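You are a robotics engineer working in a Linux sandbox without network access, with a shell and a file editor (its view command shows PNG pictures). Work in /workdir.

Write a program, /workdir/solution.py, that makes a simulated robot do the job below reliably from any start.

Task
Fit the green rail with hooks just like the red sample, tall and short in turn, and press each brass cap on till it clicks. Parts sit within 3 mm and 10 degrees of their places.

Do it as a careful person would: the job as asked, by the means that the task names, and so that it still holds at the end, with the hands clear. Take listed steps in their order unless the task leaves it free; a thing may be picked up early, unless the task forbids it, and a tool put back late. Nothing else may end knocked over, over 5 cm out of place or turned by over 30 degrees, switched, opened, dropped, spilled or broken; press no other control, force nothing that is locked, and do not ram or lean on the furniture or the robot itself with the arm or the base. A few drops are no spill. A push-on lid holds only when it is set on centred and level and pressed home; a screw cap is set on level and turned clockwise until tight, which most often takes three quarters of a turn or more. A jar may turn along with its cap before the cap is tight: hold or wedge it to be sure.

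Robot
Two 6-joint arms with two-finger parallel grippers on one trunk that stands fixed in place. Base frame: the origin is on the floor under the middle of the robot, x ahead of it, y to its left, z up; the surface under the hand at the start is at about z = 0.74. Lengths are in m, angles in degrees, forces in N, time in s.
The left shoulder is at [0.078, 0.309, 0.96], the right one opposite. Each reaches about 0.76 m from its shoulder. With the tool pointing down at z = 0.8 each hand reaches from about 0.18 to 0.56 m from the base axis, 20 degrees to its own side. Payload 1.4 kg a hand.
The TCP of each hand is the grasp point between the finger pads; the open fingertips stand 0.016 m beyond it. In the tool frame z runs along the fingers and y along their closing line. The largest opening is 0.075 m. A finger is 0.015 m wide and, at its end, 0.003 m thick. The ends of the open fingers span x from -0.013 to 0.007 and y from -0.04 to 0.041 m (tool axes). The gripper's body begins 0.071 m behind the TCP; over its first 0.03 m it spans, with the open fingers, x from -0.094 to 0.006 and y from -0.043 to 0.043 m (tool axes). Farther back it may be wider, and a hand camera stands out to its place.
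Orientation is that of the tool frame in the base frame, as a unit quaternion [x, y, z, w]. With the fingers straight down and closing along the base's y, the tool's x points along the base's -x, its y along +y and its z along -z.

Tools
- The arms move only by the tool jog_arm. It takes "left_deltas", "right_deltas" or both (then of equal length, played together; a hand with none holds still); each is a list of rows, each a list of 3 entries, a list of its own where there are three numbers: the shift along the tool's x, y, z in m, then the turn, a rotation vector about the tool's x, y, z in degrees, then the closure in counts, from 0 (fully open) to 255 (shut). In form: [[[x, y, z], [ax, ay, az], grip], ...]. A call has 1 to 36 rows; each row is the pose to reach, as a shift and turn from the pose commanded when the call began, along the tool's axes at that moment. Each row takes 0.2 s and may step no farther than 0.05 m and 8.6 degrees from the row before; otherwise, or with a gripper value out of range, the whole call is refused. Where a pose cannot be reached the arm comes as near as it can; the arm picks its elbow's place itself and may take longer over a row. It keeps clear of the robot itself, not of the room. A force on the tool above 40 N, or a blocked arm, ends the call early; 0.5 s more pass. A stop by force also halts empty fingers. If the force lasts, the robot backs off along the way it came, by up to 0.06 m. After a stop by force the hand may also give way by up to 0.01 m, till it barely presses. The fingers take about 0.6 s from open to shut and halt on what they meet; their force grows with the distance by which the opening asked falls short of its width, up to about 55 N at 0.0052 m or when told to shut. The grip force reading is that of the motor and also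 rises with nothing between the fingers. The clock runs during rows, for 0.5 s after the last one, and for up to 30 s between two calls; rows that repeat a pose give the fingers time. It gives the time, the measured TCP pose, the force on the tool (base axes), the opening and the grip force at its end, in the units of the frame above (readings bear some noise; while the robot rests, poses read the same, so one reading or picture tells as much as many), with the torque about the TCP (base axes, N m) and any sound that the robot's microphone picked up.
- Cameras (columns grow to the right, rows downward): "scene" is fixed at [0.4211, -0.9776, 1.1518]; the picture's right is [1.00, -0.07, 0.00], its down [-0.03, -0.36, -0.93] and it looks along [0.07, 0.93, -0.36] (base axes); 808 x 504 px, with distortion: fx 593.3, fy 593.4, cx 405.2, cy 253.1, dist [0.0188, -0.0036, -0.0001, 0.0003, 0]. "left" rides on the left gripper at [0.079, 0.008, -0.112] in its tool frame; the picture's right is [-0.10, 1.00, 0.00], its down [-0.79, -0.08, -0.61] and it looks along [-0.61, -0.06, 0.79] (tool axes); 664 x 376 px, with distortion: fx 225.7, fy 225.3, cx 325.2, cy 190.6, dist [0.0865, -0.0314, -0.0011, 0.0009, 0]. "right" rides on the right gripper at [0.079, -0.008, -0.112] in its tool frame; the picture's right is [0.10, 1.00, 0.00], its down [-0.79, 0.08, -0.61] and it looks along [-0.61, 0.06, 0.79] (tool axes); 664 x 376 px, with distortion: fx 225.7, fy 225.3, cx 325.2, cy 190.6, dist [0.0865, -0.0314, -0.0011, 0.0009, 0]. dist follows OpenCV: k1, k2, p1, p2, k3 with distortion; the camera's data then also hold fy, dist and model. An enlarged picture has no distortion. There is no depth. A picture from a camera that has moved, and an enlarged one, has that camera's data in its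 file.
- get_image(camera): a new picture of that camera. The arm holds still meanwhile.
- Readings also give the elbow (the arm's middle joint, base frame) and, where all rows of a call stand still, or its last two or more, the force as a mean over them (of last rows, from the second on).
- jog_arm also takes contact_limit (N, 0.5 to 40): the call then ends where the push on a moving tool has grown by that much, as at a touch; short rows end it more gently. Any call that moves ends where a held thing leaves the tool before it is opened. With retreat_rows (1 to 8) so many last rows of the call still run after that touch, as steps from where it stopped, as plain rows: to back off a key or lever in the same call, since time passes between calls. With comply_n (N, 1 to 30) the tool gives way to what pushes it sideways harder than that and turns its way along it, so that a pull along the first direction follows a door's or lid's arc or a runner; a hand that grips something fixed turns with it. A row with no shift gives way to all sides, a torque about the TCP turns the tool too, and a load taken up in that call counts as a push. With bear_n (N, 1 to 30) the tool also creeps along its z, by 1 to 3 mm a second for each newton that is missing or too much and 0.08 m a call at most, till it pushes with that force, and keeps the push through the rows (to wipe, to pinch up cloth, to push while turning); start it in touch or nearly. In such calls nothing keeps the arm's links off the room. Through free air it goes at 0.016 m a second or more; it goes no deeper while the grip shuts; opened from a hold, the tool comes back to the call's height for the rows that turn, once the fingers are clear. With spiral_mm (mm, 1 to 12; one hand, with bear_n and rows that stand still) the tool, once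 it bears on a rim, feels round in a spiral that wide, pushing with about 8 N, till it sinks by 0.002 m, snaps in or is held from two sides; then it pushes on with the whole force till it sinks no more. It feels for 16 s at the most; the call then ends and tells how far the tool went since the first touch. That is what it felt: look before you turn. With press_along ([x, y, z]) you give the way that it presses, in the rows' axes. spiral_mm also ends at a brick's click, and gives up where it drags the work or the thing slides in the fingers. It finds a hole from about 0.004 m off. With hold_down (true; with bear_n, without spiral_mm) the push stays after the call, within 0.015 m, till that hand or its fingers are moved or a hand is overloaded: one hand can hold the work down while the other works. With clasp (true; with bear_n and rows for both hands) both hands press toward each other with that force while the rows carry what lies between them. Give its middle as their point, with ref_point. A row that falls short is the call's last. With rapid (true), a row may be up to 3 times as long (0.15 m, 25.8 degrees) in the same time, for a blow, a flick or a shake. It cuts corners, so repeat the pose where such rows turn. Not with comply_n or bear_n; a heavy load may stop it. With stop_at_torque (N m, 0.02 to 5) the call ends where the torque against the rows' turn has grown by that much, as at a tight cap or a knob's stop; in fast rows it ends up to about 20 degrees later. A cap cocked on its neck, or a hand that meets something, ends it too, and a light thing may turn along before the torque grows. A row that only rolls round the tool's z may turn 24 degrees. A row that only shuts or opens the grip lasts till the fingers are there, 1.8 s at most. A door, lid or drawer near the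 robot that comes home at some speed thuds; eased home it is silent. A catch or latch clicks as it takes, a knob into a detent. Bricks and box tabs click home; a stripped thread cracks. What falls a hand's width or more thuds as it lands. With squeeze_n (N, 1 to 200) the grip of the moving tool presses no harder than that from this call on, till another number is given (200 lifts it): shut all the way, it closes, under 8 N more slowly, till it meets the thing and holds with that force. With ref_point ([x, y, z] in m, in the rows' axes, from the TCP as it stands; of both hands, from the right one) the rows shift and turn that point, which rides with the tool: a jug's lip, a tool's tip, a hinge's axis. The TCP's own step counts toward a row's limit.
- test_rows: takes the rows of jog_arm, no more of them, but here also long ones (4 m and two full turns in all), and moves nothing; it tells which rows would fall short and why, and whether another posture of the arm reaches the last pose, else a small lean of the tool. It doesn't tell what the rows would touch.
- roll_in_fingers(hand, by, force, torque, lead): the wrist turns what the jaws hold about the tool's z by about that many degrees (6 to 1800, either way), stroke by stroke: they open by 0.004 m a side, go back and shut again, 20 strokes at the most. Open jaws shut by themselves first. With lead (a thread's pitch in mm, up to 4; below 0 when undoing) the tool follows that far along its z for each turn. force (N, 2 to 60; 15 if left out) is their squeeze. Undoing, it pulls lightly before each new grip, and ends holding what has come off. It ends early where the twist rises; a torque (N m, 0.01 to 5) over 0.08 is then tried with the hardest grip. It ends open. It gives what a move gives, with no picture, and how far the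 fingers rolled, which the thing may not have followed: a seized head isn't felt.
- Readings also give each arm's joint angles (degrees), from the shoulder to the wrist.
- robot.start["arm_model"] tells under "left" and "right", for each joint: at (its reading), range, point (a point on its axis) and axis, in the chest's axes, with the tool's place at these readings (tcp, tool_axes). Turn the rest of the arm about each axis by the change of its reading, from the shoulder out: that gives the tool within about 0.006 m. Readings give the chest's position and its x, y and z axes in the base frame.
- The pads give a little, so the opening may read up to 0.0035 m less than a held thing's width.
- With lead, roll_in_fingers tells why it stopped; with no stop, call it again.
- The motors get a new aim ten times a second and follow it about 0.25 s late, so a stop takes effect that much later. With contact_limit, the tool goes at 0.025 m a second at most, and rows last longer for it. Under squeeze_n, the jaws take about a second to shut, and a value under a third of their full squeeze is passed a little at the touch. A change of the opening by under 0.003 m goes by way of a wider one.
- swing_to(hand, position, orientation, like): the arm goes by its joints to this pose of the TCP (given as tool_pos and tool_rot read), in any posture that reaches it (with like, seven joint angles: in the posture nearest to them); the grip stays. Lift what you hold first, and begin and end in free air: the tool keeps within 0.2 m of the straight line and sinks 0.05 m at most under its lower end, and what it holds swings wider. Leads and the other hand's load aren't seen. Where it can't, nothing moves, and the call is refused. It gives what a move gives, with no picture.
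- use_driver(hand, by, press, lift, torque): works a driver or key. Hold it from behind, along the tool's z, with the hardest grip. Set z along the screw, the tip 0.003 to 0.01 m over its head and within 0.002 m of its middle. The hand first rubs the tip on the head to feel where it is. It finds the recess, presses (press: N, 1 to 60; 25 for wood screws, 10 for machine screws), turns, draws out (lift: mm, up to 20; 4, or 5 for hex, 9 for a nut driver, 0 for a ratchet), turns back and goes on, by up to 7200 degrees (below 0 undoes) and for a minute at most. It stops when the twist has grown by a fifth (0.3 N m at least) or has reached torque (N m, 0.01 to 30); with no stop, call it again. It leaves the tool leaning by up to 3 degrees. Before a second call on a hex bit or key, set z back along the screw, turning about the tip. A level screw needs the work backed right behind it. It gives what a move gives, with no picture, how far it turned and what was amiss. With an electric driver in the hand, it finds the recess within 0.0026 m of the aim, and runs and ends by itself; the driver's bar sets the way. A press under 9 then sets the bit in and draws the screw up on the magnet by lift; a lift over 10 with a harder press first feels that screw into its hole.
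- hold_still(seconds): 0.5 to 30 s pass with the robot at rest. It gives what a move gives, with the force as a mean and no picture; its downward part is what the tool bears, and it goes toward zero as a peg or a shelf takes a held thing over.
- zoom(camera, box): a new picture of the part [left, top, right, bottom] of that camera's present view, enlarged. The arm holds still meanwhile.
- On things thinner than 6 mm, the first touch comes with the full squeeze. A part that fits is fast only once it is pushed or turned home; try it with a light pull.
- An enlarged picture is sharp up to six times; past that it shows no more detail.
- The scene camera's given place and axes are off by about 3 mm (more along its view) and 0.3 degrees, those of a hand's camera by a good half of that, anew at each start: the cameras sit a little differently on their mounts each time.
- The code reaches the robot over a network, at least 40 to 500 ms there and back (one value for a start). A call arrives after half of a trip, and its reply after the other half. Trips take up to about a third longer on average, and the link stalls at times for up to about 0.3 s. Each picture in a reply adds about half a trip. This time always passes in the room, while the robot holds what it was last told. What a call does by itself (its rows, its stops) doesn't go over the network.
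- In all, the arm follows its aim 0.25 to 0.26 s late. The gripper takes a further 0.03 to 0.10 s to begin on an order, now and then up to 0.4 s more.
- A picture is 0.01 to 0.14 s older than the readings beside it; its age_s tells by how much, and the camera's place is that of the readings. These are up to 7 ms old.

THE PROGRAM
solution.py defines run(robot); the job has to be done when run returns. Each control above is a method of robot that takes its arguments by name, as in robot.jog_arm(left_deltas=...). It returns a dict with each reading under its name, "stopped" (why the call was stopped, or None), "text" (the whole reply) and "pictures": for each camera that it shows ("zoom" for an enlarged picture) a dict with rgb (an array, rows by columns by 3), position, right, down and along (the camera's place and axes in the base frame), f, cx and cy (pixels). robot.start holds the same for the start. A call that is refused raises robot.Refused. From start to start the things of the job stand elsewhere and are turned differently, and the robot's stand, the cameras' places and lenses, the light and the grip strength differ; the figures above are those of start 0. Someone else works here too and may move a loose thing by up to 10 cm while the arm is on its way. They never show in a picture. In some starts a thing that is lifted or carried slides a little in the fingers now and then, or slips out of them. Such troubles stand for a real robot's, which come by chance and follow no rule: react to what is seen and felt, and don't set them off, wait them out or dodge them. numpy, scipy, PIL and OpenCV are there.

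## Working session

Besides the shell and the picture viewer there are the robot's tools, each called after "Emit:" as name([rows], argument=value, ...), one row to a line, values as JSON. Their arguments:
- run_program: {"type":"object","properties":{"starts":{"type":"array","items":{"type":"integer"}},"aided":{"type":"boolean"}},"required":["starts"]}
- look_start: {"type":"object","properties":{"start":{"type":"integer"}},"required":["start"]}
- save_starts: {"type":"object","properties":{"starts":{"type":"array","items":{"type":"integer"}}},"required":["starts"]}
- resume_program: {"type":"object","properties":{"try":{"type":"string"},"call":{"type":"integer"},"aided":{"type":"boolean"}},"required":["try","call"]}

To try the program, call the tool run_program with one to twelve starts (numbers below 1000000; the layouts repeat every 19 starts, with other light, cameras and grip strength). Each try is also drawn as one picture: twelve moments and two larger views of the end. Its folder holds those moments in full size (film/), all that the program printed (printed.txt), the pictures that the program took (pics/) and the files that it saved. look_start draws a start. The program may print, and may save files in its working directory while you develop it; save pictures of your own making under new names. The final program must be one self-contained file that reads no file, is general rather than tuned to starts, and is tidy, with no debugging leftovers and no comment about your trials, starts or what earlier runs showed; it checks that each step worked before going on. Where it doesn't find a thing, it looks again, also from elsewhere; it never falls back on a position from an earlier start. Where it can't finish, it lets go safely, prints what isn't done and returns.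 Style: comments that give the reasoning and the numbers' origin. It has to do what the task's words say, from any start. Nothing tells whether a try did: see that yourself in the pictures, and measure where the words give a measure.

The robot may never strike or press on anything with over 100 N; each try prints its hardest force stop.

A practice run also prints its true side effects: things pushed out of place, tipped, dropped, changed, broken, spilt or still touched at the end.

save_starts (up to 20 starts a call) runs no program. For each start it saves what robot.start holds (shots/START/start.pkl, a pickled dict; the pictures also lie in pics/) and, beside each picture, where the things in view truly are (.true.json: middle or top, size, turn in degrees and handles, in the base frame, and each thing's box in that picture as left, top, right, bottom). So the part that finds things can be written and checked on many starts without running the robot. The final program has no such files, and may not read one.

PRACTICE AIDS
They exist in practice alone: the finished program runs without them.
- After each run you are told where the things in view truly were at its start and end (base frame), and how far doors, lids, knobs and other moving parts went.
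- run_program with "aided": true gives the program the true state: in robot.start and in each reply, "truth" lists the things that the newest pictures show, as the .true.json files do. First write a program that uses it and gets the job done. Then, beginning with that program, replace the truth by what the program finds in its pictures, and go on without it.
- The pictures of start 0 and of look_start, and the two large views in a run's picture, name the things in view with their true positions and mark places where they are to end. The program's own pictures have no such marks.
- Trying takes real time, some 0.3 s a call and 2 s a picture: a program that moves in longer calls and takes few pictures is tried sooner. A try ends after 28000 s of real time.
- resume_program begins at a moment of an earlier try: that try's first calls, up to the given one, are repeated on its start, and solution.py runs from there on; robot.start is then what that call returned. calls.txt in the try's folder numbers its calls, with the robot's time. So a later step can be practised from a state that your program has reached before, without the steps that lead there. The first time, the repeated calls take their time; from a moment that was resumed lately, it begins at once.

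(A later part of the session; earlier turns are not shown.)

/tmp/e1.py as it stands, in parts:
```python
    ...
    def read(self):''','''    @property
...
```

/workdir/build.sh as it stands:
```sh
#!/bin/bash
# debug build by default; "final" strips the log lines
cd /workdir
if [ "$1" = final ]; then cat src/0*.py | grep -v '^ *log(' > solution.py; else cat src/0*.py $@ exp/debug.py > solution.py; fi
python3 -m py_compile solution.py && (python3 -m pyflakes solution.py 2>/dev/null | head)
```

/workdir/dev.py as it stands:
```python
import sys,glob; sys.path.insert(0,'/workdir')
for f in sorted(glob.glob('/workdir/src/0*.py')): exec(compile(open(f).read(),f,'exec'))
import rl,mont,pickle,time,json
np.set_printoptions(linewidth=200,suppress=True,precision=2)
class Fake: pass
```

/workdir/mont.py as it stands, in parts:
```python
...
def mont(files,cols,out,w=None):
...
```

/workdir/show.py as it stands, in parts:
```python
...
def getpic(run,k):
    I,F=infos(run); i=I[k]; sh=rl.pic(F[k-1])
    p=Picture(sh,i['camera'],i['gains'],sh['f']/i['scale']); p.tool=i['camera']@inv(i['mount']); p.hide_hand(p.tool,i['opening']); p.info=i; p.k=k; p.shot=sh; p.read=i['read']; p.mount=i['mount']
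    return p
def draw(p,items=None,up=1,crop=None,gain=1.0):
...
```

```bash
cd /workdir && cat src/06_planning.py; cat exp/debug.py; cat show.py summ.sh; cat regress.py
```

```text
# ---------------------------------------------------------------- planning

# A plan keeps 8 degrees from the joints' ends. Of these, a real grip may use up the first, a last resort the second.
LEEWAY, STRETCH = 5 * DEG, 7.5 * DEG
MOVE_COST = 6.0                              # one more pick-up, on the scale of the other costs (1: a drawback)


def shortfall(value, least, enough):
    """A cost: 0 where value is enough, rising to 1 at the least that will do, endless below that."""
    return np.where(value < least, np.inf, np.clip((enough - value) / (enough - least), 0, 1) ** 2)


def jaws_at(points, closing):
    """Hand poses with the fingertips at each point, coming from every side round a closing line."""
    across = unit(np.cross(closing, Z if abs(closing[2]) < 0.9 else X))
    turns = rot(np.outer(np.arange(0, 360, 6) * DEG, closing)) @ np.c_[across, closing, np.cross(across, closing)]
    return pose(np.array(points)[:, None] - TIP_Z * turns[:, :, 2], turns).reshape(-1, 4, 4)


def hook_grasps(shape):
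    """Hand poses in the hook's frame, with the width that each grips and its cost."""
    def gripped(tools):
        points = apply(inv(tools), shape.points)
        # What lies over 13 mm to the side is outside the open fingers.
        depth = np.where(abs(points[..., 1]) < 13 * MM, within_fingers(points), -1)
        touched, grazed = (np.where(depth > least, points[..., 1], np.nan) for least in (MM, -shape.radius))
        low, high = np.fmin.reduce(touched, 1), np.fmax.reduce(touched, 1)
        # Wire that the pads only graze must not stand out, or it would decide the grip.
        clean = np.fmax.reduce(grazed, 1) - np.fmin.reduce(grazed, 1) < high - low + 1.5 * MM
        # Wire that stays on the pads, which end 30 mm from the tips, if the hand is 1.5 mm off.
        on_pads = (depth > 1.5 * MM) & (points[..., 2] > TIP_Z - 30 * MM) & (points[..., 0] > -12 * MM)
        length = on_pads.sum(1) * shape.spacing
        return tools @ pose(np.outer(np.nan_to_num(low + high) / 2, Y)), high - low + 2 * shape.radius, length * clean

    upright = [Z * z for z in np.arange(7 * MM, shape.height - 13 * MM, 4 * MM)]
    corner, top = (X + Z) * 4 * MM, X * 3 * MM + Z * (shape.height - 9 * MM)
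    across = np.concatenate([jaws_at(upright + [corner, top, -corner, X * 14 * MM - Z * 3 * MM], side * Y)
                             for side in (-1, 1)])
    # Flat on the foot: of use only for bringing a hook that has fallen over to a better place.
    foot = [np.array([x, y, 1.2]) * MM for x in (16, 25) for y in (-3, 3)]
    tools, widths, lengths = gripped(np.r_[across, jaws_at(foot, Z), jaws_at(foot, -Z)])
    costs = shortfall(lengths, 8 * MM, 36 * MM) + 1.5 * (np.arange(len(tools)) >= len(across))
    # Pinched front to back, the hook turns till its bent top is as thin as can be between the pads.
    for side in (-1, 1):
        options = [gripped(jaws_at([point + Y * y * MM for point in upright for y in (-4, 0, 4)],
                                   rot(Y * slant * DEG) @ X * side)) for slant in range(0, 31, 3)]
        tool, width, length = (np.array(column) for column in zip(*options))
        thinnest, each = np.nan_to_num(width).argmin(0), np.arange(width.shape[1])
        cost = 1.5 + shortfall(length[thinnest, each], 9 * MM, 30 * MM)
        # If need be the hand comes 12 degrees less slanted, and the hook tilts as the fingers shut.
        for less, extra in ((0, 0.0), (4, 1.5)):
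            tools, widths = np.r_[tools, tool[thinnest - less, each]], np.r_[widths, width[thinnest, each]]
            costs = np.r_[costs, np.where(thinnest < less, np.inf, cost + extra)]
    return tools, widths, costs


def cap_grasps():
    """As hook_grasps, across the cap's cylinder: on the dome the pads would slide off."""
    line = np.outer(np.linspace(0, CAP.band, 31), Z)
    # Fingers that come in flat, at the end of the arm's reach, must aim higher to clear the ground.
    aims = [(CAP.band / 2, depth) for depth in (-2, -1, 0, 1, 2, 4, 6)] + [(6 * MM, depth) for depth in (0, 1, 2)]
    tools = np.concatenate([jaws_at([Z * height], Y) @ pose(Z * depth * MM) for height, depth in aims])
    length = (within_fingers(apply(inv(tools), line)) > 0).mean(1) * CAP.band
    return tools, np.full(len(tools), CAP.width), 2 * shortfall(length, 1.8 * MM, 6 * MM)


@lru_cache(None)
def grasps(shape):
    tools, widths, costs = cap_grasps() if shape is CAP else hook_grasps(shape)
    usable = np.isfinite(costs)
    return tools[usable], widths[usable], costs[usable]


def lowest(shape, frame):
    return apply(frame, shape.points)[..., 2].min(-1) - shape.radius


def stood_at(shape, turn, spot):
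    """The pose with a given turn that has the shape's middle over a spot and its lowest point at that height."""
    frame = pose(spot - turn @ shape.centre, turn)
    return shifted(frame, Z * (spot[2] - lowest(shape, frame)))


def least_gap(tools, opening, parts):
    """How near an open hand comes to the parts on its way straight down to each of the poses."""
    gaps = np.full(len(tools), np.inf)
    for part in parts:
        if np.linalg.norm(part.centre - tools[0, :3, 3]) < 0.22:
            points = np.vstack([part.points[::2] - Z * lift * MM for lift in (0, 6, 13, 22, 34)])
            gaps = np.minimum(gaps, hand_distance(apply(inv(tools), points), opening).min(1) - part.shape.radius)
    return gaps


def ground_gap(rail, tools, opening):
    """How far the hand stays over the table, the board and the rail at each of the poses."""
    corners = apply(tools, hand_corners(opening, np.r_[16, 14, 10, 5, 0, -8, -16, -29, -43, -50] * MM))
    return (corners[..., 2] - ground(rail, corners, 1.5 * MM)).min(1)


def clearance_cost(table, tools, opening, parts):
    costs = shortfall(ground_gap(table.rail, tools, opening), 1.0 * MM, 3.5 * MM)
    costs += 3 * shortfall(least_gap(tools, opening, parts), 1.2 * MM, 6 * MM)
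    # What went wrong at one pose of the hand may do so again, so another one gains with each mishap.
    for tool in table.mishaps:
        near = np.linalg.norm((tools - tool)[:, :2, 3], axis=1) < 0.025
        costs += 2 * (near & (np.linalg.norm(rotvec(inv(tool) @ tools), axis=1) < 25 * DEG))
    return costs


class Stop:
    """A pose that a part has or might be given, and what each grasp (or one real grip) costs each arm there."""

    def __init__(self, arms, part, grip=None, leeway=0.0):
        """leeway: the angle by which the joints and the hand's lean may go past their usual limits."""
        self.part, self.checked = part, False
        self.grips = grasps(part.shape)[0] if grip is None else grip[None]
        # A cap is the same however it is spun round its axis.
        self.spins = part.pose @ pose(turn=rot(np.outer(np.arange(0, 360, 10 if part.shape is CAP else 360) * DEG, Z)))
        tools, bottom = self.spins[:, None] @ self.grips, lowest(part.shape, part.pose)
        above = (tools[..., 2, :3] @ hand_corners(part.shape.width).T).min(-1) + tools[..., 2, 3] > bottom
        if part.rest == "fitted" and grip is None:
            above &= grasps(part.shape)[1] > part.shape.width - MM      # a pinch is too inexact for the rail
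        tools = tools[above]
        # The calibration and the camera's view are best with the fingers within 25 degrees of straight down.
        lean = 3 * shortfall(np.arcsin(np.clip(-tools[:, 2, 2], -1, 1)), 25 * DEG - leeway, 72 * DEG)
        if part.rest == "fitted":
            # The flatter the camera looks past the fingertips, the more its doubt of distance lies sideways.
            dip = np.arcsin(-tools[:, 2, :3] @ unit(Z * TIP_Z - arms[0].mount[:3, 3] * [1, 0, 1]))
            lean += 8 * shortfall(dip, 18 * DEG - leeway, 55 * DEG)
        self.costs = np.full((len(arms),) + above.shape, np.inf, np.float32)
        for costs, arm in zip(self.costs, arms):
            room = np.minimum(arm.room(tools), arm.room(shifted(tools, Z * (CLEAR_Z + 0.01 - bottom))))
            costs[above] = lean + 3 * shortfall(room, 8 * DEG - leeway, 28 * DEG)

    def check(self, table, parts, opening):
        """Add the costs of the ground and of parts in the way. That takes longer, so only stops on a route get it."""
        spins, grips = np.nonzero(np.isfinite(self.costs).any(0))
        for start in range(0, len(spins), 200):                          # in batches, to spare memory
            spin, grip = spins[start:start + 200], grips[start:start + 200]
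            self.costs[:, spin, grip] += clearance_cost(table, self.spins[spin] @ self.grips[grip], opening, parts)
        self.checked = True

    def tool(self, arm, grasp):
        return self.spins[self.costs[arm, :, grasp].argmin()] @ self.grips[grasp]


def free_spots(table, moved, wanted):
    """Level places, well away from the other parts, as near as can be to the wanted ones."""
    grid = np.array(list(product(np.arange(0.31, 0.63, 0.01), np.arange(-0.5, 0.501, 0.01), [0.0])))
    grid[:, 2] = ground(table.rail, grid, 45 * MM)
    good = (grid[:, 2] == ground(table.rail, grid, -45 * MM))
    for part in table.obstacles(moved):
        good &= np.linalg.norm((grid - part.centre)[:, :2], axis=1) > 0.075
    return grid[good][np.unique(np.linalg.norm(grid[good][:, None, :2] - wanted, axis=2).argmin(0))]


def layovers(table, part):
    """Poses in which the part could be set down on its way; most lie near y = 0, where both arms reach."""
    wanted = np.array(list(product((0.35, 0.46, 0.55), (-0.33, -0.18, -0.06, 0, 0.06, 0.18, 0.33))))
    rests = {"upright": np.eye(3)} if part.rest == "upright" or part.shape is CAP else HOOK_RESTS
    if part.shape is not CAP and part.pose[2, 2] < -0.4:
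        # The wrist cannot right an upside-down hook. Let go on its eye at under 62 degrees, it tips onto its foot.
        rests = {**RESTS[part.shape], "leaning": rot(Y * 50 * DEG)}
    headings = [0] if part.shape is CAP else range(0, 360, 30)
    return [Part(part.shape, stood_at(part.shape, rot(Z * heading * DEG) @ turn, spot), rest)
            for (rest, turn), heading, spot in product(rests.items(), headings, free_spots(table, part, wanted))]


class Move:
    """One pick-up, and the part as it is to stand after it; None for a cap that is to be turned over."""

    def __init__(self, arms, stop, choice, result, slack):
        arm, grasp = divmod(choice, stop.costs.shape[2])
        self.arm, self.part, self.tool, self.result = arms[arm], stop.part, stop.tool(arm, grasp), result
        self.width, self.opening = grasps(stop.part.shape)[1][grasp], stop.part.shape.width + slack


def plan(arms, table, part, goal, slack, leeway=0.0):
    """The first move of the cheapest route to goal, or to any free spot if that is None; None if there is
    no route. slack: how much wider than the part the fingers open."""
    opening = part.shape.width + slack
    stops = [Stop(arms, part, leeway=leeway)] + ([Stop(arms, goal)] if goal else [])
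    for detour in (False, True):
        stops += [Stop(arms, other) for other in (layovers(table, part) if detour else [])
                  if goal or np.linalg.norm(other.centre - part.centre) > 0.08]
        while len(stops) > 1:
            costs = np.array([stop.costs.min(1).ravel() for stop in stops])
            gripping = np.tile(grasps(part.shape)[2] + MOVE_COST, len(arms)).astype(np.float32)
            ends = np.array([stop.part is goal if goal else stop.part.rest == "upright" for stop in stops])
            ends[0] = False
            # Work back from the end: the cost still to come, with a grasp held and with the part at a stop.
            to_come = np.where(ends, 0, np.inf).astype(np.float32)
            for _ in range(5):
                holding = costs[1:] + to_come[1:, None]
                to_come[~ends] = (costs + (gripping + holding.min(0))).min(1)[~ends]
            if to_come[0] > (1000 if detour else 2 * MOVE_COST):
                break
            route, choices = [0], []
            while not ends[route[-1]]:
                choices.append((costs[route[-1]] + gripping + holding.min(0)).argmin())
                route.append(1 + holding[:, choices[-1]].argmin())
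            if all(stops[i].checked for i in route):
                return Move(arms, stops[0], choices[0], stops[route[1]].part, slack)
            for i in route:
                if not stops[i].checked:
                    stops[i].check(table, table.obstacles(part) + [stops[i].part], opening)
    return None


def plan_turning(arms, table, cap, slack):
    """A move that takes a cap from its hollow side, leaving the dome free for the other hand."""
    stop = Stop(arms, cap)
    stop.check(table, table.obstacles(), CAP.width + slack)
    tools, _, gripping = grasps(CAP)
    # Tips that reach less far over the cylinder leave more of it to the other hand.
    costs = stop.costs.min(1) + gripping + 3 * shortfall(tools[:, 2, 2], 0.5, 1.0) + 0.25 * tools[:, 2, 3] / MM
    return Move(arms, stop, costs.argmin(), None, slack) if np.isfinite(costs.min()) else None


def plan_handover(giver, taker):
    """The giver's pose for passing its cap on, and the taker's grasp in the cap's frame."""
    cap = giver.held.pose
    # The taker's fingers lie crosswise to the giver's and end 3 mm short of the cap's flat face.
    heading = np.arctan2(cap[1, 1], cap[1, 0])
    turns = np.array([pointing_down(heading + half, lean * DEG) for half in (0, np.pi) for lean in (12, 18)])
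    grips = pose(Z * 3 * MM - TIP_Z * turns[:, :, 2], turns)
    places = np.array([[x, 0, 0.95] for x in (0.36, 0.42, 0.48)])
    frames = pose(places[:, None], Rotation.random(20000, random_state=0).as_matrix()).reshape(-1, 4, 4)
    frames = frames[frames[:, 1, 2] * taker.sign > 0.8]
    giving, taking = frames @ inv(cap), frames[:, None] @ grips
    room = np.minimum(giver.room(giving)[:, None], taker.room(taking))
    room = np.minimum(room, taker.room(taking @ pose(-Z * 0.07)))
    frame, grip = np.unravel_index(room.argmax(), room.shape)
    log("handover room", room.max() / DEG, giver.linkage.angles(giving[frame]) / DEG, taker.linkage.angles(taking[frame, grip]) / DEG, frames[frame][:3, 2:].T.ravel())
    return giving[frame], grips[grip]


def release_pose(arm, table, wish, opening, lift=3 * MM):
    """The hand's pose that gives the held part a wished one. The fingers may reach lower than the part by lift."""
    stop = Stop([arm], Part(wish.shape, shifted(wish.pose, Z * lift), wish.rest), inv(arm.held.pose), LEEWAY)
    stop.check(table, table.obstacles(), opening)
    if np.isinf(stop.costs.min()):
        raise Failed(f"the {wish.shape.name} cannot be set down as it is held")
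    return shifted(stop.tool(0, 0), -Z * lift)


def plan_set_down(arm, table, wish):
    """A pose for the held part, and the hand's for it: as wished, else upright nearby, else just as it hangs."""
    part, options = arm.carried, []
    if wish:
        # Set down 9 degrees askew, a part still drops into its pose: a tall hook, the least steady, tips at 19.
        spot = np.r_[wish.centre[:2], lowest(wish.shape, wish.pose)]
        turns = wish.pose[:3, :3] @ rot(np.array([0 * X, Y, -Y, X, -X]) * 9 * DEG)
        options += [Part(wish.shape, stood_at(wish.shape, turn, spot), wish.rest) for turn in turns]
    options += sorted(layovers(table, part),
                      key=lambda option: (option.rest != "upright", np.linalg.norm(option.centre - part.centre)))
    spot = free_spots(table, None, np.array([[0.42, arm.sign * 0.3]]))[0]
    turns = [pointing_down(bearing(arm, spot), lean * DEG) @ arm.held.pose[:3, :3] for lean in (5, 25, 45)]
    options += [Part(part.shape, stood_at(part.shape, turn, spot), "leaning") for turn in turns]
    for lift, option in product((3 * MM, 20 * MM), options):
        with suppress(Failed):
            return option, release_pose(arm, table, option, part.shape.width + 20 * MM, lift)
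    raise Failed(f"there is no place to set the {part.shape.name} down")


def seat(rail, shape, index):
    """A part as it belongs on a stud: the hook's foot in the groove, the cap on the hook's eye."""
    foot = np.r_[STUDS[index, :2], GROOVE_Z]
    return Part(shape, rail @ pose(foot + Z * 2 * TALL.radius if shape is CAP else foot - shape.eye), "fitted")



import pickle,time,traceback
np.set_printoptions(linewidth=200,suppress=True,precision=1)
_f=open('dbg.txt','w'); _S=dict(n=0,t=0,pics=[],truth=None,k=0,job=None,rail=None)
def _tr(p,part,frame):
    s=part.shape; mid=apply(frame,(s.points.max(0)+s.points.min(0))/2)
    if _S['rail'] is None: return ''
    M=_S['job'].rail@inv(_S['rail']); c=[(apply(M,o['centre'])-mid,o) for o in p.truth or [] if o['name'][:4]==s.name[:4] or (s is CAP and 'cap' in o['name'])]
    if not c: return 'truth none'
    d,o=min(c,key=lambda c:np.linalg.norm(c[0])); yaw=(o['yaw']+90+(rotvec(M)[2]-np.arctan2(frame[1,0],frame[0,0]))/DEG+180)%360-180
    return f"ERR {d*1000} tilt {o['tilt']}/{np.arccos(np.clip(frame[2,2],-1,1))/DEG:.0f}"+('' if s is CAP else f' yaw {yaw:.0f}')
def log(*a):
    if a[0]=='   sighted':
        _,p,part,frame,m=a; p.info['draw'].append((part.shape.name,frame)); p.info['prior']=(part.shape.name,part.pose,part.rest)
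        a=(f'   sighted pic{p.k}',part.rest,(apply(frame,part.shape.centre)-part.centre)*1000,rotvec(frame@inv(part.pose))/DEG,f'{m:.2f}',_tr(p,part,frame))
    if a[0]=='   over': a[2].info['draw'].append((a[3].shape.name,a[3].pose)); a=(f'   over pic{a[2].k}',a[1],_tr(a[2],a[3],a[3].pose))
    print(re.sub(r'(?<=\S) +',' ',' '.join(map(str,(f"[{_S['n']} {_S['t']:.0f}s]",)+a))).replace('[ ','['),file=_f,flush=True)
class Spy:
    def __init__(s,r): s.r=r; s.start=r.start; s.Refused=r.Refused; s.note(r.start)
    def note(s,r):
        for o in r.get('truth') or []:
            if o['name']=='green rail': _S['rail']=pose([*o['centre'][:2],0],rot(Z*(o['yaw']+90)*DEG))
    def __getattr__(s,name):
        def f(**k):
            r=getattr(s.r,name)(**k); _S['n']+=1; _S['t']=r.get('time_s',_S['t'])
            if name in('zoom','get_image'): _S['k']+=1; _S['truth']=r.get('truth'); s.note(r)
            odd=[l for l in r['text'].split('\n') if (name=='jog_arm' or 'heard' in l) and not l.startswith(('time_s','left_','right_','chest','left joints allow','right joints allow','stops so far'))]
            if odd or r['stopped']: log('  !!',r['stopped'],[o for o in odd if not r['stopped'] or r['stopped'] not in o])
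            return r
        return f
_look=Arm.look
def _look2(s,*a,**k):
    p=_look(s,*a,**k); p.k=_S['k']; p.truth=_S['truth']; p.info=dict(k=p.k,n=_S['n'],side=s.side,gains=s.gains,opening=s.opening,truth=p.truth,scale=p.scale,read=p.read,mount=p.mount,draw=[],camera=p.camera); _S['pics'].append(p.info); return p
Arm.look=_look2
_obs=Table.observe
def _obs2(s,p,*a,**k):
    p.info['before']=[(q.shape.name,q.pose,q.rest,[x.k for x in q.pictures]) for q in s.loose]; p.info['fitted']=[(q.shape.name,q.pose) for q in s.fitted]; p.info['rail']=s.rail
    t=time.process_time(); r=_obs(s,p,*a,**k); new=[q for q in s.loose if q.pictures and q.pictures[0] is p]
    p.info['draw']+=[(q.shape.name,q.pose) for q in new]
    log(f'  pic{p.k} {time.process_time()-t:.1f}s',len(s.loose),'|',' ; '.join(f"{q.shape.name[:5]} {q.rest} {(q.centre*1000).round().astype(int)} {q.match:.2f}" for q in new)); return r
Table.observe=_obs2
_init=Job.__init__
def _init2(s,r): _init(s,r); _S['job']=s
Job.__init__=_init2
def _save(): pickle.dump(_S['pics'],open('pics.pkl','wb')); log('cpu',time.process_time(),'MB',__import__('resource').getrusage(0).ru_maxrss/1e3)
_run=run
def run(robot):
    try: _run(Spy(robot))
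    except Exception: log(traceback.format_exc()); raise
    finally: _save()
exec(open('/workdir/dev.py').read())
SH={s.name:s for s in (TALL,SHORT,CAP)}
_c={}
def infos(run):
    if run not in _c:
        d=glob.glob(f'/workdir/runs/{run}')[0]
        _c[run]=({i['k']:i for i in pickle.load(open(d+'/pics.pkl','rb'))},sorted([f for f in glob.glob(d+'/pics/*.png') if '/000_' not in f],key=lambda f:int(f.split('/')[-1].split('_')[0])))
    return _c[run]
def getpic(run,k):
    I,F=infos(run); i=I[k]; sh=rl.pic(F[k-1])
    p=Picture(sh,i['camera'],i['gains'],sh['f']/i['scale']); p.tool=i['camera']@inv(i['mount']); p.hide_hand(p.tool,i['opening']); p.info=i; p.k=k; p.shot=sh; p.read=i['read']; p.mount=i['mount']
    return p
def draw(p,items=None,up=1,crop=None,gain=1.0):
    im=np.clip(255*(p.shot['rgb'][...,::-1]/255.)**gain,0,255).astype(np.uint8); im=cv2.resize(im,None,fx=up,fy=up,interpolation=cv2.INTER_CUBIC)
    items=[(SH[n],f) for n,f in p.info['draw']] if items is None else items
    for s,f in items:
        pts=s.silhouette(p,f)[0] if isinstance(s,Cap) else apply(f,s.points)
        for q in p.project(pts)[0]: cv2.circle(im,tuple(np.round((q+.5)*up-.5).astype(int)),1,(255,0,255),-1)
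    for c in cv2.findContours(cv2.resize((p.clear<.5).astype(np.uint8),None,fx=up,fy=up),cv2.RETR_LIST,cv2.CHAIN_APPROX_NONE)[0]: im[c[::3,0,1],c[::3,0,0]]=(0,0,255)
    if crop is not None and items:
        c=p.project(apply(items[0][1],items[0][0].centre)); r=int(crop*c[1]*up); im=cv2.getRectSubPix(im,(2*r,2*r),tuple(map(float,c[0]*up)))
    cv2.putText(im,str(p.k),(5,22),0,0.8,(0,255,255),2); return im
if __name__=='__main__':
    run,cols,w=sys.argv[1],int(sys.argv[2]),int(sys.argv[3])
    mont.mont([draw(getpic(run,int(k)),gain=.8) for k in sys.argv[4:]],cols,'/workdir/pics/m.png',w)
#!/bin/bash
# summary of a batch: ./summ.sh 020
cd /workdir/runs
for d in $1_start*; do echo "$d moves $(grep -c ' MOVE' $d/dbg.txt) high $(grep -c HIGH $d/dbg.txt) $(grep -E 'TROUBLE|NOMOVE|Error' $d/dbg.txt | sed 's/TROUBLE //' | cut -c1-70 | head -8 | tr '\n' ';') $(grep cpu $d/dbg.txt | awk '{printf "cpu %d MB %d",$4,$6}')"; done
grep -h "over pic" $1_*/dbg.txt | sed 's/.*ERR \[//; s/\].*//' | python3 -c "
import sys,numpy as np
a=np.array([[float(x) for x in l.split()] for l in sys.stdin if 'over' not in l and len(l.split())==3]); print('over',len(a),a.mean(0).round(2),a.std(0).round(2),abs(a).max(0))"
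exec(open('/workdir/show.py').read().split("if __name__")[0])
from multiprocessing import Pool
NM={'tall wire hook':TALL,'short wire hook':SHORT,'brass dome cap':CAP}
def railtrue(run):
    return pose([*[o['centre'] for i in infos(run)[0].values() for o in i['truth'] or [] if o['name']=='green rail'][0][:2],0])
def one(a):
    run,k=a; cv2.setNumThreads(1); p=getpic(run,k); rail=p.info['rail']; T=Table(rail); T.fitted=[Part(SH[n],f,'upright',[]) for n,f in p.info['fitted']]; T.observe(p); out=[]; used=set()
    for o in p.info['truth']:
        if o['name'] in NM:
            c=apply(rail@inv(railtrue(run)),o['centre']); s=NM[o['name']]
            if any(np.linalg.norm(q.centre-c)<0.015 for q in T.fitted): continue
            q=[q for q in T.loose if np.linalg.norm(q.centre-c)<0.03 and (q.shape is CAP)==(s is CAP)]; q.sort(key=lambda q:np.linalg.norm(q.centre-c))
            sc=p.project(c)[1]/1000; tag=f"{run[:3]}_{run.split('start')[1]}:{k} {s.name[:5]} t{o['tilt']} sc{sc:.1f}"
            if q:
                q=q[0]; used.add(q); tilt=np.arccos(np.clip(q.pose[2,2],-1,1))/DEG
                ok=q.shape is s and abs(tilt-o['tilt'])<12 and not (q.rest=='leaning' and o['tilt']%90<3)
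                out.append(('ok' if ok else 'wrong',s.name,q.shape.match(p,q.pose),tag+f" -> {q.shape.name[:5]} {q.rest} {tilt:.0f} {q.shape.match(p,q.pose):.2f}"))
            elif T.well_seen(p,c+CORNERS*0.02,1.0): out.append(('miss',s.name,0,tag))
    out+=[('extra',q.shape.name,0,f"{run[:3]}_{run.split('start')[1]}:{k} {q.shape.name} {q.rest} {q.centre.round(2)} {q.shape.match(p,q.pose):.2f}") for q in T.loose if q not in used]
    return out
if __name__=='__main__':
    runs=[r.split('/')[-1] for a in sys.argv[1:] for r in sorted(glob.glob('runs/'+a))]
    jobs=[(r,k) for r in runs for k,i in infos(r)[0].items() if 'rail' in i]; t=time.time()
    R=sum(Pool(2).map(one,jobs,1),[])
    print(len(jobs),'pics',f'{time.time()-t:.0f}s',{k:sum(r[0]==k for r in R) for k in ('ok','wrong','miss','extra')},{n:np.percentile([r[2] for r in R if r[0]=='ok' and r[1]==n],[5,50]) for n in SH})
    print(' | '.join(r[0]+' '+r[3] for r in R if r[0]!='ok')[:3500])
```

```bash
cd /workdir && ./build.sh && ls runs/027_start1006/pics | wc -l && ls runs/027_start1006/pics | sed -n 1,12p && df -h . | tail -1 && cat mont.py ed.py dev.py rl.py
```

```text
672
000_left.json
000_left.png
000_right.json
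000_right.png
000_scene.json
000_scene.png
005_zoom.json
005_zoom.png
006_zoom.json
006_zoom.png
009_zoom.json
009_zoom.png
/dev/vda        252G  4.7G   77G   6% /
import sys,cv2,numpy as np,os
def mont(files,cols,out,w=None):
    ims=[]
    for f in files:
        im=cv2.imread(f) if isinstance(f,str) else f
        if not ims:
            W=w or im.shape[1]; H=int(im.shape[0]*W/im.shape[1])
        s=min(W/im.shape[1],H/im.shape[0])
        im=cv2.resize(im,None,fx=s,fy=s,interpolation=cv2.INTER_AREA if s<1 else cv2.INTER_CUBIC)[:H,:W]
        c=np.zeros((H,W,3),np.uint8); c[:im.shape[0],:im.shape[1]]=im
        if isinstance(f,str): cv2.putText(c,os.path.basename(f)[:-4],(5,18),0,0.55,(0,255,255),1)
        ims.append(c)
    while len(ims)%cols: ims.append(ims[0]*0)
    cv2.imwrite(out,np.vstack([np.hstack(ims[i:i+cols]) for i in range(0,len(ims),cols)]))
if __name__=='__main__':
    mont(sys.argv[3:],int(sys.argv[1]),'/workdir/pics/m.png',int(sys.argv[2]) or None)
def rep(f,a,b,n=1):
    import glob
    f=glob.glob('/workdir/src/'+f+'*')[0]; s=open(f).read(); assert s.count(a)>=1,('missing',f,a); assert n==0 or s.count(a)==n,('many',s.count(a),a); open(f,'w').write(s.replace(a,b))
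def between(f,a,b,new):
    import glob
    f=glob.glob('/workdir/src/'+f+'*')[0]; s=open(f).read(); assert s.count(a)==1,(s.count(a),a); i=s.index(a); j=s.index(b,i+len(a)) if b else len(s); open(f,'w').write(s[:i]+new+s[j:])
import sys,glob; sys.path.insert(0,'/workdir')
for f in sorted(glob.glob('/workdir/src/0*.py')): exec(compile(open(f).read(),f,'exec'))
import rl,mont,pickle,time,json
np.set_printoptions(linewidth=200,suppress=True,precision=2)
class Fake: pass
import pickle,glob,json,cv2,numpy as np
def load(d):
    L=pickle.load(open(d+'/log.pkl','rb')); F=[f for f in sorted(glob.glob(d+'/pics/*.png')) if '/000_' not in f]
    Ps=[l for l in L if l['name'] in('zoom','get_image')]; assert len(F)==len(Ps)
    for l,f in zip(Ps,F):
        l['file']=f; l['pic']=pic(f)
    return L,Ps
def pic(f):
    c={k:(np.array(v) if isinstance(v,list) else v) for k,v in json.load(open(f[:-4]+'.json')).items()}; c['rgb']=cv2.imread(f)[:,:,::-1].copy(); return c
```

Emit:
run_program(starts=[1006,1003], aided=true)

```text
start 1006: the program ran to its end; ended at 2369 s after 1044 calls; force stops 0; side effects: none; picture: runs/028_start1006/film.png
truly, at the start (base frame, m): tall wire hook middle [0.357, 0.29, 0.747], turned -70.0 degrees; short wire hook middle [0.394, -0.362, 0.766], turned 92.0 degrees; tall wire hook middle [0.369, -0.32, 0.757], turned 177.0 degrees; short wire hook middle [0.575, 0.31, 0.766], turned 38.0 degrees; tall wire hook middle [0.566, 0.04, 0.777], turned -131.0 degrees; brass dome cap middle [0.566, -0.135, 0.759], turned 175.0 degrees; brass dome cap middle [0.47, 0.3, 0.759], turned 149.0 degrees; brass dome cap middle [0.516, -0.344, 0.759], turned -168.0 degrees; brass dome cap middle [0.646, -0.154, 0.759], turned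 -177.0 degrees; brass dome cap middle [0.355, -0.299, 0.747], turned -42.0 degrees; green rail middle [0.453, -0.05, 0.763], turned -90.0 degrees
truly, at the end (base frame, m): tall wire hook middle [0.455, -0.05, 0.789], turned -90.0 degrees; short wire hook middle [0.395, -0.362, 0.766], turned 92.0 degrees; tall wire hook middle [0.454, -0.134, 0.789], turned -91.0 degrees; short wire hook middle [0.455, 0.034, 0.778], turned -89.0 degrees; tall wire hook middle [0.456, -0.218, 0.789], turned -91.0 degrees; brass dome cap middle [0.468, -0.049, 0.774], turned 145.0 degrees; brass dome cap middle [0.47, 0.3, 0.759], turned 149.0 degrees; brass dome cap middle [0.468, -0.217, 0.774], turned -167.0 degrees; brass dome cap middle [0.468, 0.035, 0.774], turned -177.0 degrees; brass dome cap middle [0.468, -0.133, 0.774], turned -126.0 degrees
Not done: the tall hook on stud 5 from the right.
Not done: the cap on stud 5 from the right.

start 1003: the program ran to its end; ended at 1263 s after 700 calls; force stops 0; side effects: none; picture: runs/028_start1003/film.png
truly, at the start (base frame, m): tall wire hook middle [0.546, 0.09, 0.777], turned -150.0 degrees; short wire hook middle [0.441, -0.286, 0.766], turned -4.0 degrees; tall wire hook middle [0.618, -0.283, 0.777], turned 14.0 degrees; short wire hook middle [0.474, 0.269, 0.766], turned 58.0 degrees; tall wire hook middle [0.59, 0.247, 0.777], turned 151.0 degrees; brass dome cap middle [0.588, -0.179, 0.759], turned 116.0 degrees; brass dome cap middle [0.39, -0.019, 0.752], turned -29.0 degrees; brass dome cap middle [0.61, 0.022, 0.759], turned -19.0 degrees; brass dome cap middle [0.374, -0.298, 0.747], turned 102.0 degrees; brass dome cap middle [0.363, 0.08, 0.747], turned -165.0 degrees
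truly, at the end (base frame, m): tall wire hook middle [0.455, -0.051, 0.789], turned -90.0 degrees; short wire hook middle [0.455, -0.133, 0.778], turned -90.0 degrees; tall wire hook middle [0.455, -0.218, 0.789], turned -90.0 degrees; short wire hook middle [0.455, 0.034, 0.778], turned -90.0 degrees; tall wire hook middle [0.455, 0.118, 0.789], turned -90.0 degrees; brass dome cap middle [0.467, -0.218, 0.774], turned 174.0 degrees; brass dome cap middle [0.467, 0.118, 0.774], turned -118.0 degrees; brass dome cap middle [0.467, 0.034, 0.774], turned -1.0 degrees; brass dome cap middle [0.467, -0.134, 0.774], turned -46.0 degrees; brass dome cap middle [0.467, -0.05, 0.774], turned -164.0 degrees
Trying again: the cap has been moved.
```

```bash
cd /workdir && cp final_a.py solution.py && grep -v "lower\|touch" runs/028_start1006/dbg.txt | sed -n 1,110p | cut -c1-260
```

```text
[4 10s] mount left [1.4 1.1 -1.2]
[27 81s] calibrated 9 1.7323417767561762
[30 93s] pic12 0.7s 2 | cap upright [475 301 759] 0.95 ; tall right side [366 279 747] 0.96
[43 120s] pic13 0.1s 3 | short upright [584 306 760] 1.00
[57 146s] pic14 0.9s 6 | cap upright [573 -135 759] 0.99 ; cap dome [648 -148 759] 0.85 ; tall upright [567 46 768] 0.83
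[71 175s] pic15 0.9s 6 | cap upright [475 300 759] 0.96 ; tall right side [366 278 748] 0.94
[73 180s] pic16 0.9s 6 | cap upright [574 -133 759] 0.99 ; short upright [584 307 760] 0.98 ; tall upright [566 47 768] 0.76
[75 186s] pic17 0.7s 6 | tall upright [567 48 768] 0.63
[77 190s] pic18 0.2s 6 | short upright [586 306 760] 1.00
[79 194s] pic19 0.3s 6 | cap upright [476 302 759] 0.93 ; short upright [585 308 760] 0.95
[81 198s] pic20 1.1s 6 | cap upright [475 302 759] 0.96 ; tall right side [366 280 747] 0.94
[84 207s] mount right [-1.8 0.9 1. ]
[106 271s] calibrated 9 1.9446256268347755
[108 275s] pic32 1.7s 10 | cap upright [525 -344 759] 0.85 ; cap dome [359 -299 747] 0.81 ; short leaning [383 -314 761] 0.91 ; short upright [409 -362 760] 0.93
[118 295s] pic33 0.1s 10 | cap upright [652 -152 759] 0.98 ; cap upright [572 -134 759] 0.96
[130 314s] pic34 0.4s 10 | cap upright [573 -136 759] 0.99 ; cap upright [654 -155 759] 0.98 ; tall upright [567 46 768] 0.99
[141 336s] pic35 0.9s 10 | cap dome [359 -294 747] 0.86 ; cap dome [519 -339 759] 0.89 ; tall leaning [385 -311 753] 1.00
[143 342s] pic36 0.4s 10 | cap upright [573 -135 759] 0.95 ; cap rim [644 -154 763] 0.94 ; tall upright [567 46 768] 0.97
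[145 348s] pic37 0.5s 10 | cap dome [569 -137 759] 0.99 ; cap rim [644 -155 763] 0.94
[147 353s] pic38 0.0s 10 | 
[149 357s] pic39 1.3s 10 | cap dome [518 -345 759] 0.97 ; cap dome [568 -140 759] 0.76 ; cap rim [644 -159 763] 0.83
[151 363s] pic40 2.0s 10 | cap dome [519 -344 759] 0.87 ; cap dome [358 -300 747] 0.86 ; tall leaning [385 -312 753] 1.00 ; short upright [407 -362 760] 0.84
[153 368s] pic41 2.0s 10 | cap upright [523 -344 759] 0.99 ; short upright [406 -362 760] 0.99
[155 373s] pic42 2.2s 10 | cap upright [362 -297 747] 0.91 ; tall leaning [385 -311 753] 0.94 ; short upright [407 -360 760] 0.99
[157 379s] pic43 2.8s 10 | cap dome [359 -299 747] 0.89 ; cap upright [524 -343 759] 0.99 ; tall leaning [384 -311 753] 1.00 ; short upright [407 -360 760] 1.00
[160 393s] pic44 0.2s 10 | cap upright [651 -153 759] 1.00
[162 396s] pic45 0.2s 10 | cap upright [572 -133 759] 0.99 ; cap upright [653 -152 759] 0.99
[165 408s] pic46 1.0s 10 | tall upright [567 47 768] 0.87
[167 413s] pic47 0.3s 10 | tall upright [567 47 768] 0.95
[169 420s] pic48 1.2s 10 | cap upright [477 302 759] 0.96 ; tall right side [367 279 747] 0.98
[171 425s] pic49 1.1s 10 | tall right side [367 279 747] 1.00
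[173 434s] pic50 0.3s 10 | short upright [585 306 760] 1.00
[173 434s] MOVE 0 right tall hook leaning [384.4 -311.1 753.1] w 2 lean 28 -> upright [330. -370. 756.3]
[176 450s] pic51 2.3s 10 | cap dome [358 -298 747] 0.84 ; tall leaning [384 -311 753] 0.99 ; short upright [407 -361 760] 0.97
[179 456s] sighted pic52 leaning [-1.6 -0.3 0.7] [-0. -0.4 0. ] 0.95 ERR [2.9 -0.7 -0.3] tilt 65/66 yaw -0
[184 466s] shut 1.8 2.4 miss [0.5 0.1 -0.2]
[187 473s] sighted pic53 held [-0.2 0.3 0.1] [-0.1 0.2 0.1] 0.97 ERR [2.9 -1.2 -0.6] tilt 0/0 yaw 0
[187 473s] sighted pic53 held [-0.3 0.4 1.6] [-0.3 0.6 0. ] 0.94 ERR [3. -1.4 -2.1] tilt 0/0 yaw 0
[187 473s] firm
[200 490s] pic54 1.0s 10 | short upright [331 -371 748] 0.93
[202 496s] pic55 2.7s 10 | 
[204 502s] pic56 2.2s 10 | 
[206 508s] pic57 1.8s 10 | 
[208 515s] pic58 1.2s 10 | 
[210 521s] pic59 0.2s 10 | 
[212 525s] pic60 0.9s 10 | 
[214 530s] pic61 0.2s 10 | 
[216 533s] pic62 0.4s 10 | 
[219 542s] pic63 1.2s 10 | 
[221 547s] pic64 1.4s 10 | 
[223 552s] pic65 0.9s 10 | 
[225 561s] pic66 1.3s 10 | 
[227 567s] pic67 0.3s 10 | 
[229 571s] pic68 0.2s 10 | 
[232 582s] pic69 0.0s 10 | 
[234 587s] pic70 0.0s 10 | 
[236 593s] pic71 0.0s 10 | 
[238 601s] pic72 0.0s 10 | 
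[240 604s] pic73 0.0s 10 | 
[242 612s] pic74 0.0s 10 | 
[244 616s] pic75 0.0s 10 | 
[246 619s] pic76 0.0s 10 | 
[249 629s] pic77 2.5s 10 | 
[251 635s] pic78 2.5s 10 | 
[253 643s] pic79 0.3s 10 | 
[255 646s] pic80 0.0s 10 | 
[257 648s] pic81 0.0s 10 | 
[259 656s] pic82 0.0s 10 | 
[261 659s] pic83 0.2s 10 | 
[263 667s] pic84 0.5s 10 | 
[265 671s] pic85 0.1s 10 | 
[267 674s] pic86 0.0s 10 | 
[271 688s] pic87 0.0s 10 | 
[273 690s] pic88 0.0s 10 | 
[275 696s] pic89 0.9s 10 | 
[277 700s] pic90 1.4s 10 | 
[279 704s] pic91 0.0s 10 | 
[281 712s] pic92 0.9s 10 | 
[283 715s] pic93 1.1s 10 | 
[285 721s] pic94 1.3s 10 | 
[287 725s] pic95 0.2s 10 | 
[289 727s] pic96 0.0s 10 | 
[291 733s] pic97 0.6s 10 | 
[293 736s] pic98 0.1s 10 | 
[295 742s] pic99 0.9s 10 | 
[297 746s] pic100 0.0s 10 | 
[299 748s] pic101 0.0s 10 | 
[301 753s] pic102 2.2s 10 | 
[303 758s] pic103 1.6s 10 | 
[305 765s] pic104 0.0s 10 | 
[307 770s] pic105 0.0s 10 | 
[307 770s] MOVE 0 left tall hook upright [567.1 47.4 768.4] w 14 lean 24 -> upright [350. -60. 756.3]
[309 777s] pic106 0.9s 10 | tall upright [568 46 768] 0.84
[312 782s] sighted pic107 upright [-0.7 0.4 0.3] [0.1 0. -0.2] 0.88 ERR [-0.2 -0.5 -0.8] tilt 0/0 yaw 0
[323 797s] shut 14.1 14.2 miss [-0.6 -0.2 0. ]
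[326 805s] sighted pic108 held [-0.1 -0.1 0.2] [-0.2 0.2 -0.2] 1.00 ERR [-0.9 -0.9 -0.4] tilt 0/1 yaw 0
[326 805s] sighted pic108 held [0.7 -0.2 -1.7] [-0.1 8.4 -0.5] 0.93 ERR [-2.9 -0.7 2.8] tilt 0/9 yaw 1
[326 805s] firm
[342 825s] pic109 0.8s 10 | tall upright [352 -62 756] 0.83
[345 835s] pic110 0.2s 10 | tall upright [351 -61 756] 0.97
[345 835s] MOVE 0 right tall hook upright [351.2 -60.8 756.3] w 14 lean 6 -> fitted [453.7 -218. 780.3]
[347 838s] pic111 0.3s 10 | tall upright [350 -60 756] 0.96
[350 844s] sighted pic112 upright [-0.5 -0.1 0.1] [-0.3 0.1 -0.5] 0.92 ERR [2.1 -2.2 -0.5] tilt 0/1 yaw -2
[356 854s] shut 13.7 14.2 miss [0.1 -0.1 -0.4]
[360 860s] sighted pic114 held [0.2 -0.8 0.1] [-0.4 -0.6 -1.1] 0.96 ERR [1.4 -0.3 -1.5] tilt 0/1 yaw -1
[360 860s] sighted pic114 held [3.5 -0.6 -2.9] [-0.2 -0. -0.9] 0.96 ERR [-2. -0.5 1.5] tilt 0/0 yaw -1
[360 860s] firm
[363 864s] over pic115 [-0.1 0.2 0.2] ERR [1.3 -0.3 -1. ] tilt 0/0 yaw -1
[372 876s] sighted pic116 fitted [1. -0.2 0.1] [-0.4 0.2 -0.2] 0.88 ERR [-0.6 0.2 -0.5] tilt 0/0 yaw 0
[372 876s] MOVE 1 right short hook upright [330.7 -371.4 748.1] w 14 lean 6 -> fitted [456.4 -134. 772. ]
```

```bash
cd /workdir && export OMP_NUM_THREADS=1 && grep -v "lower\|touch" runs/028_start1006/dbg.txt | sed -n 110,128p | cut -c1-260; python3 - <<'E'
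exec(open('/workdir/show.py').read().split("if __name__")[0])
ks=[53,54,55,56,57,58,77,78,117,118,120,122]
mont.mont([draw(getpic('028_start1006',k),gain=.8) for k in ks],3,'/workdir/pics/m.png',640)
E
```

```text
[372 876s] MOVE 1 right short hook upright [330.7 -371.4 748.1] w 14 lean 6 -> fitted [456.4 -134. 772. ]
[374 881s] pic117 2.0s 9 | cap dome [359 -305 747] 0.97 ; short upright [333 -373 748] 0.69
[377 889s] sighted pic118 upright [-0.3 0.3 -0.5] [1. -0.9 0.7] 0.88 ERR [63.3 10.9 11.9] tilt 0/1 yaw 180
[382 897s] shut 13.8 14.2 miss [-0.2 -0. 0.5]
[386 905s] sighted pic120 held [-0. -0.3 -0.1] [-0.1 0.2 -0.3] 0.90 ERR [-60.5 -227.7 -82. ] tilt 0/0 yaw -178
[386 905s] sighted pic120 held [0.4 -0.1 0.6] [-0.1 3.4 -0.4] 0.91 ERR [-61.3 -227.9 -82.4] tilt 0/3 yaw -178
[386 905s] firm
[388 908s] over pic121 [0.1 -0.2 0.2] ERR [-60.7 -228.1 -25.7] tilt 0/0 yaw -178
[399 922s] sighted pic122 fitted [1.3 0.1 -0. ] [1.4 1.3 -1.3] 0.88 ERR [-61.5 -227.9 -12.3] tilt 0/2 yaw -177
[399 922s] MOVE 2 left tall hook right side [366.5 278.9 747.4] w 5 lean 48 -> upright [350. 330. 756.3]
[402 940s] pic123 1.3s 8 | cap upright [478 298 759] 0.99 ; tall right side [368 276 747] 0.94
[405 948s] sighted pic124 right side [-0.7 2. 0.6] [0.1 -0.2 0.4] 0.96 ERR [-0.5 -0.7 -1. ] tilt 90/90 yaw -36
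[410 957s] shut 4.1 4.9 miss [0.1 -0.6 0.2]
[413 966s] sighted pic125 held [-1.8 -1. -0.1] [-0.8 2.4 -1.5] 0.95 ERR [1.9 -0.6 -0.2] tilt 5/3 yaw 0
[413 966s] sighted pic125 held [-1.5 -1.5 1. ] [0.5 4.1 -1.3] 0.96 ERR [1.3 0. -1. ] tilt 5/4 yaw -0
[413 966s] firm
[429 986s] pic126 0.2s 8 | tall upright [349 330 756] 1.00
[429 986s] MOVE 2 left tall hook upright [349.4 330.3 756.4] w 14 lean 18 -> fitted [453.4 -50. 780.3]
[431 991s] pic127 1.5s 8 | 
```

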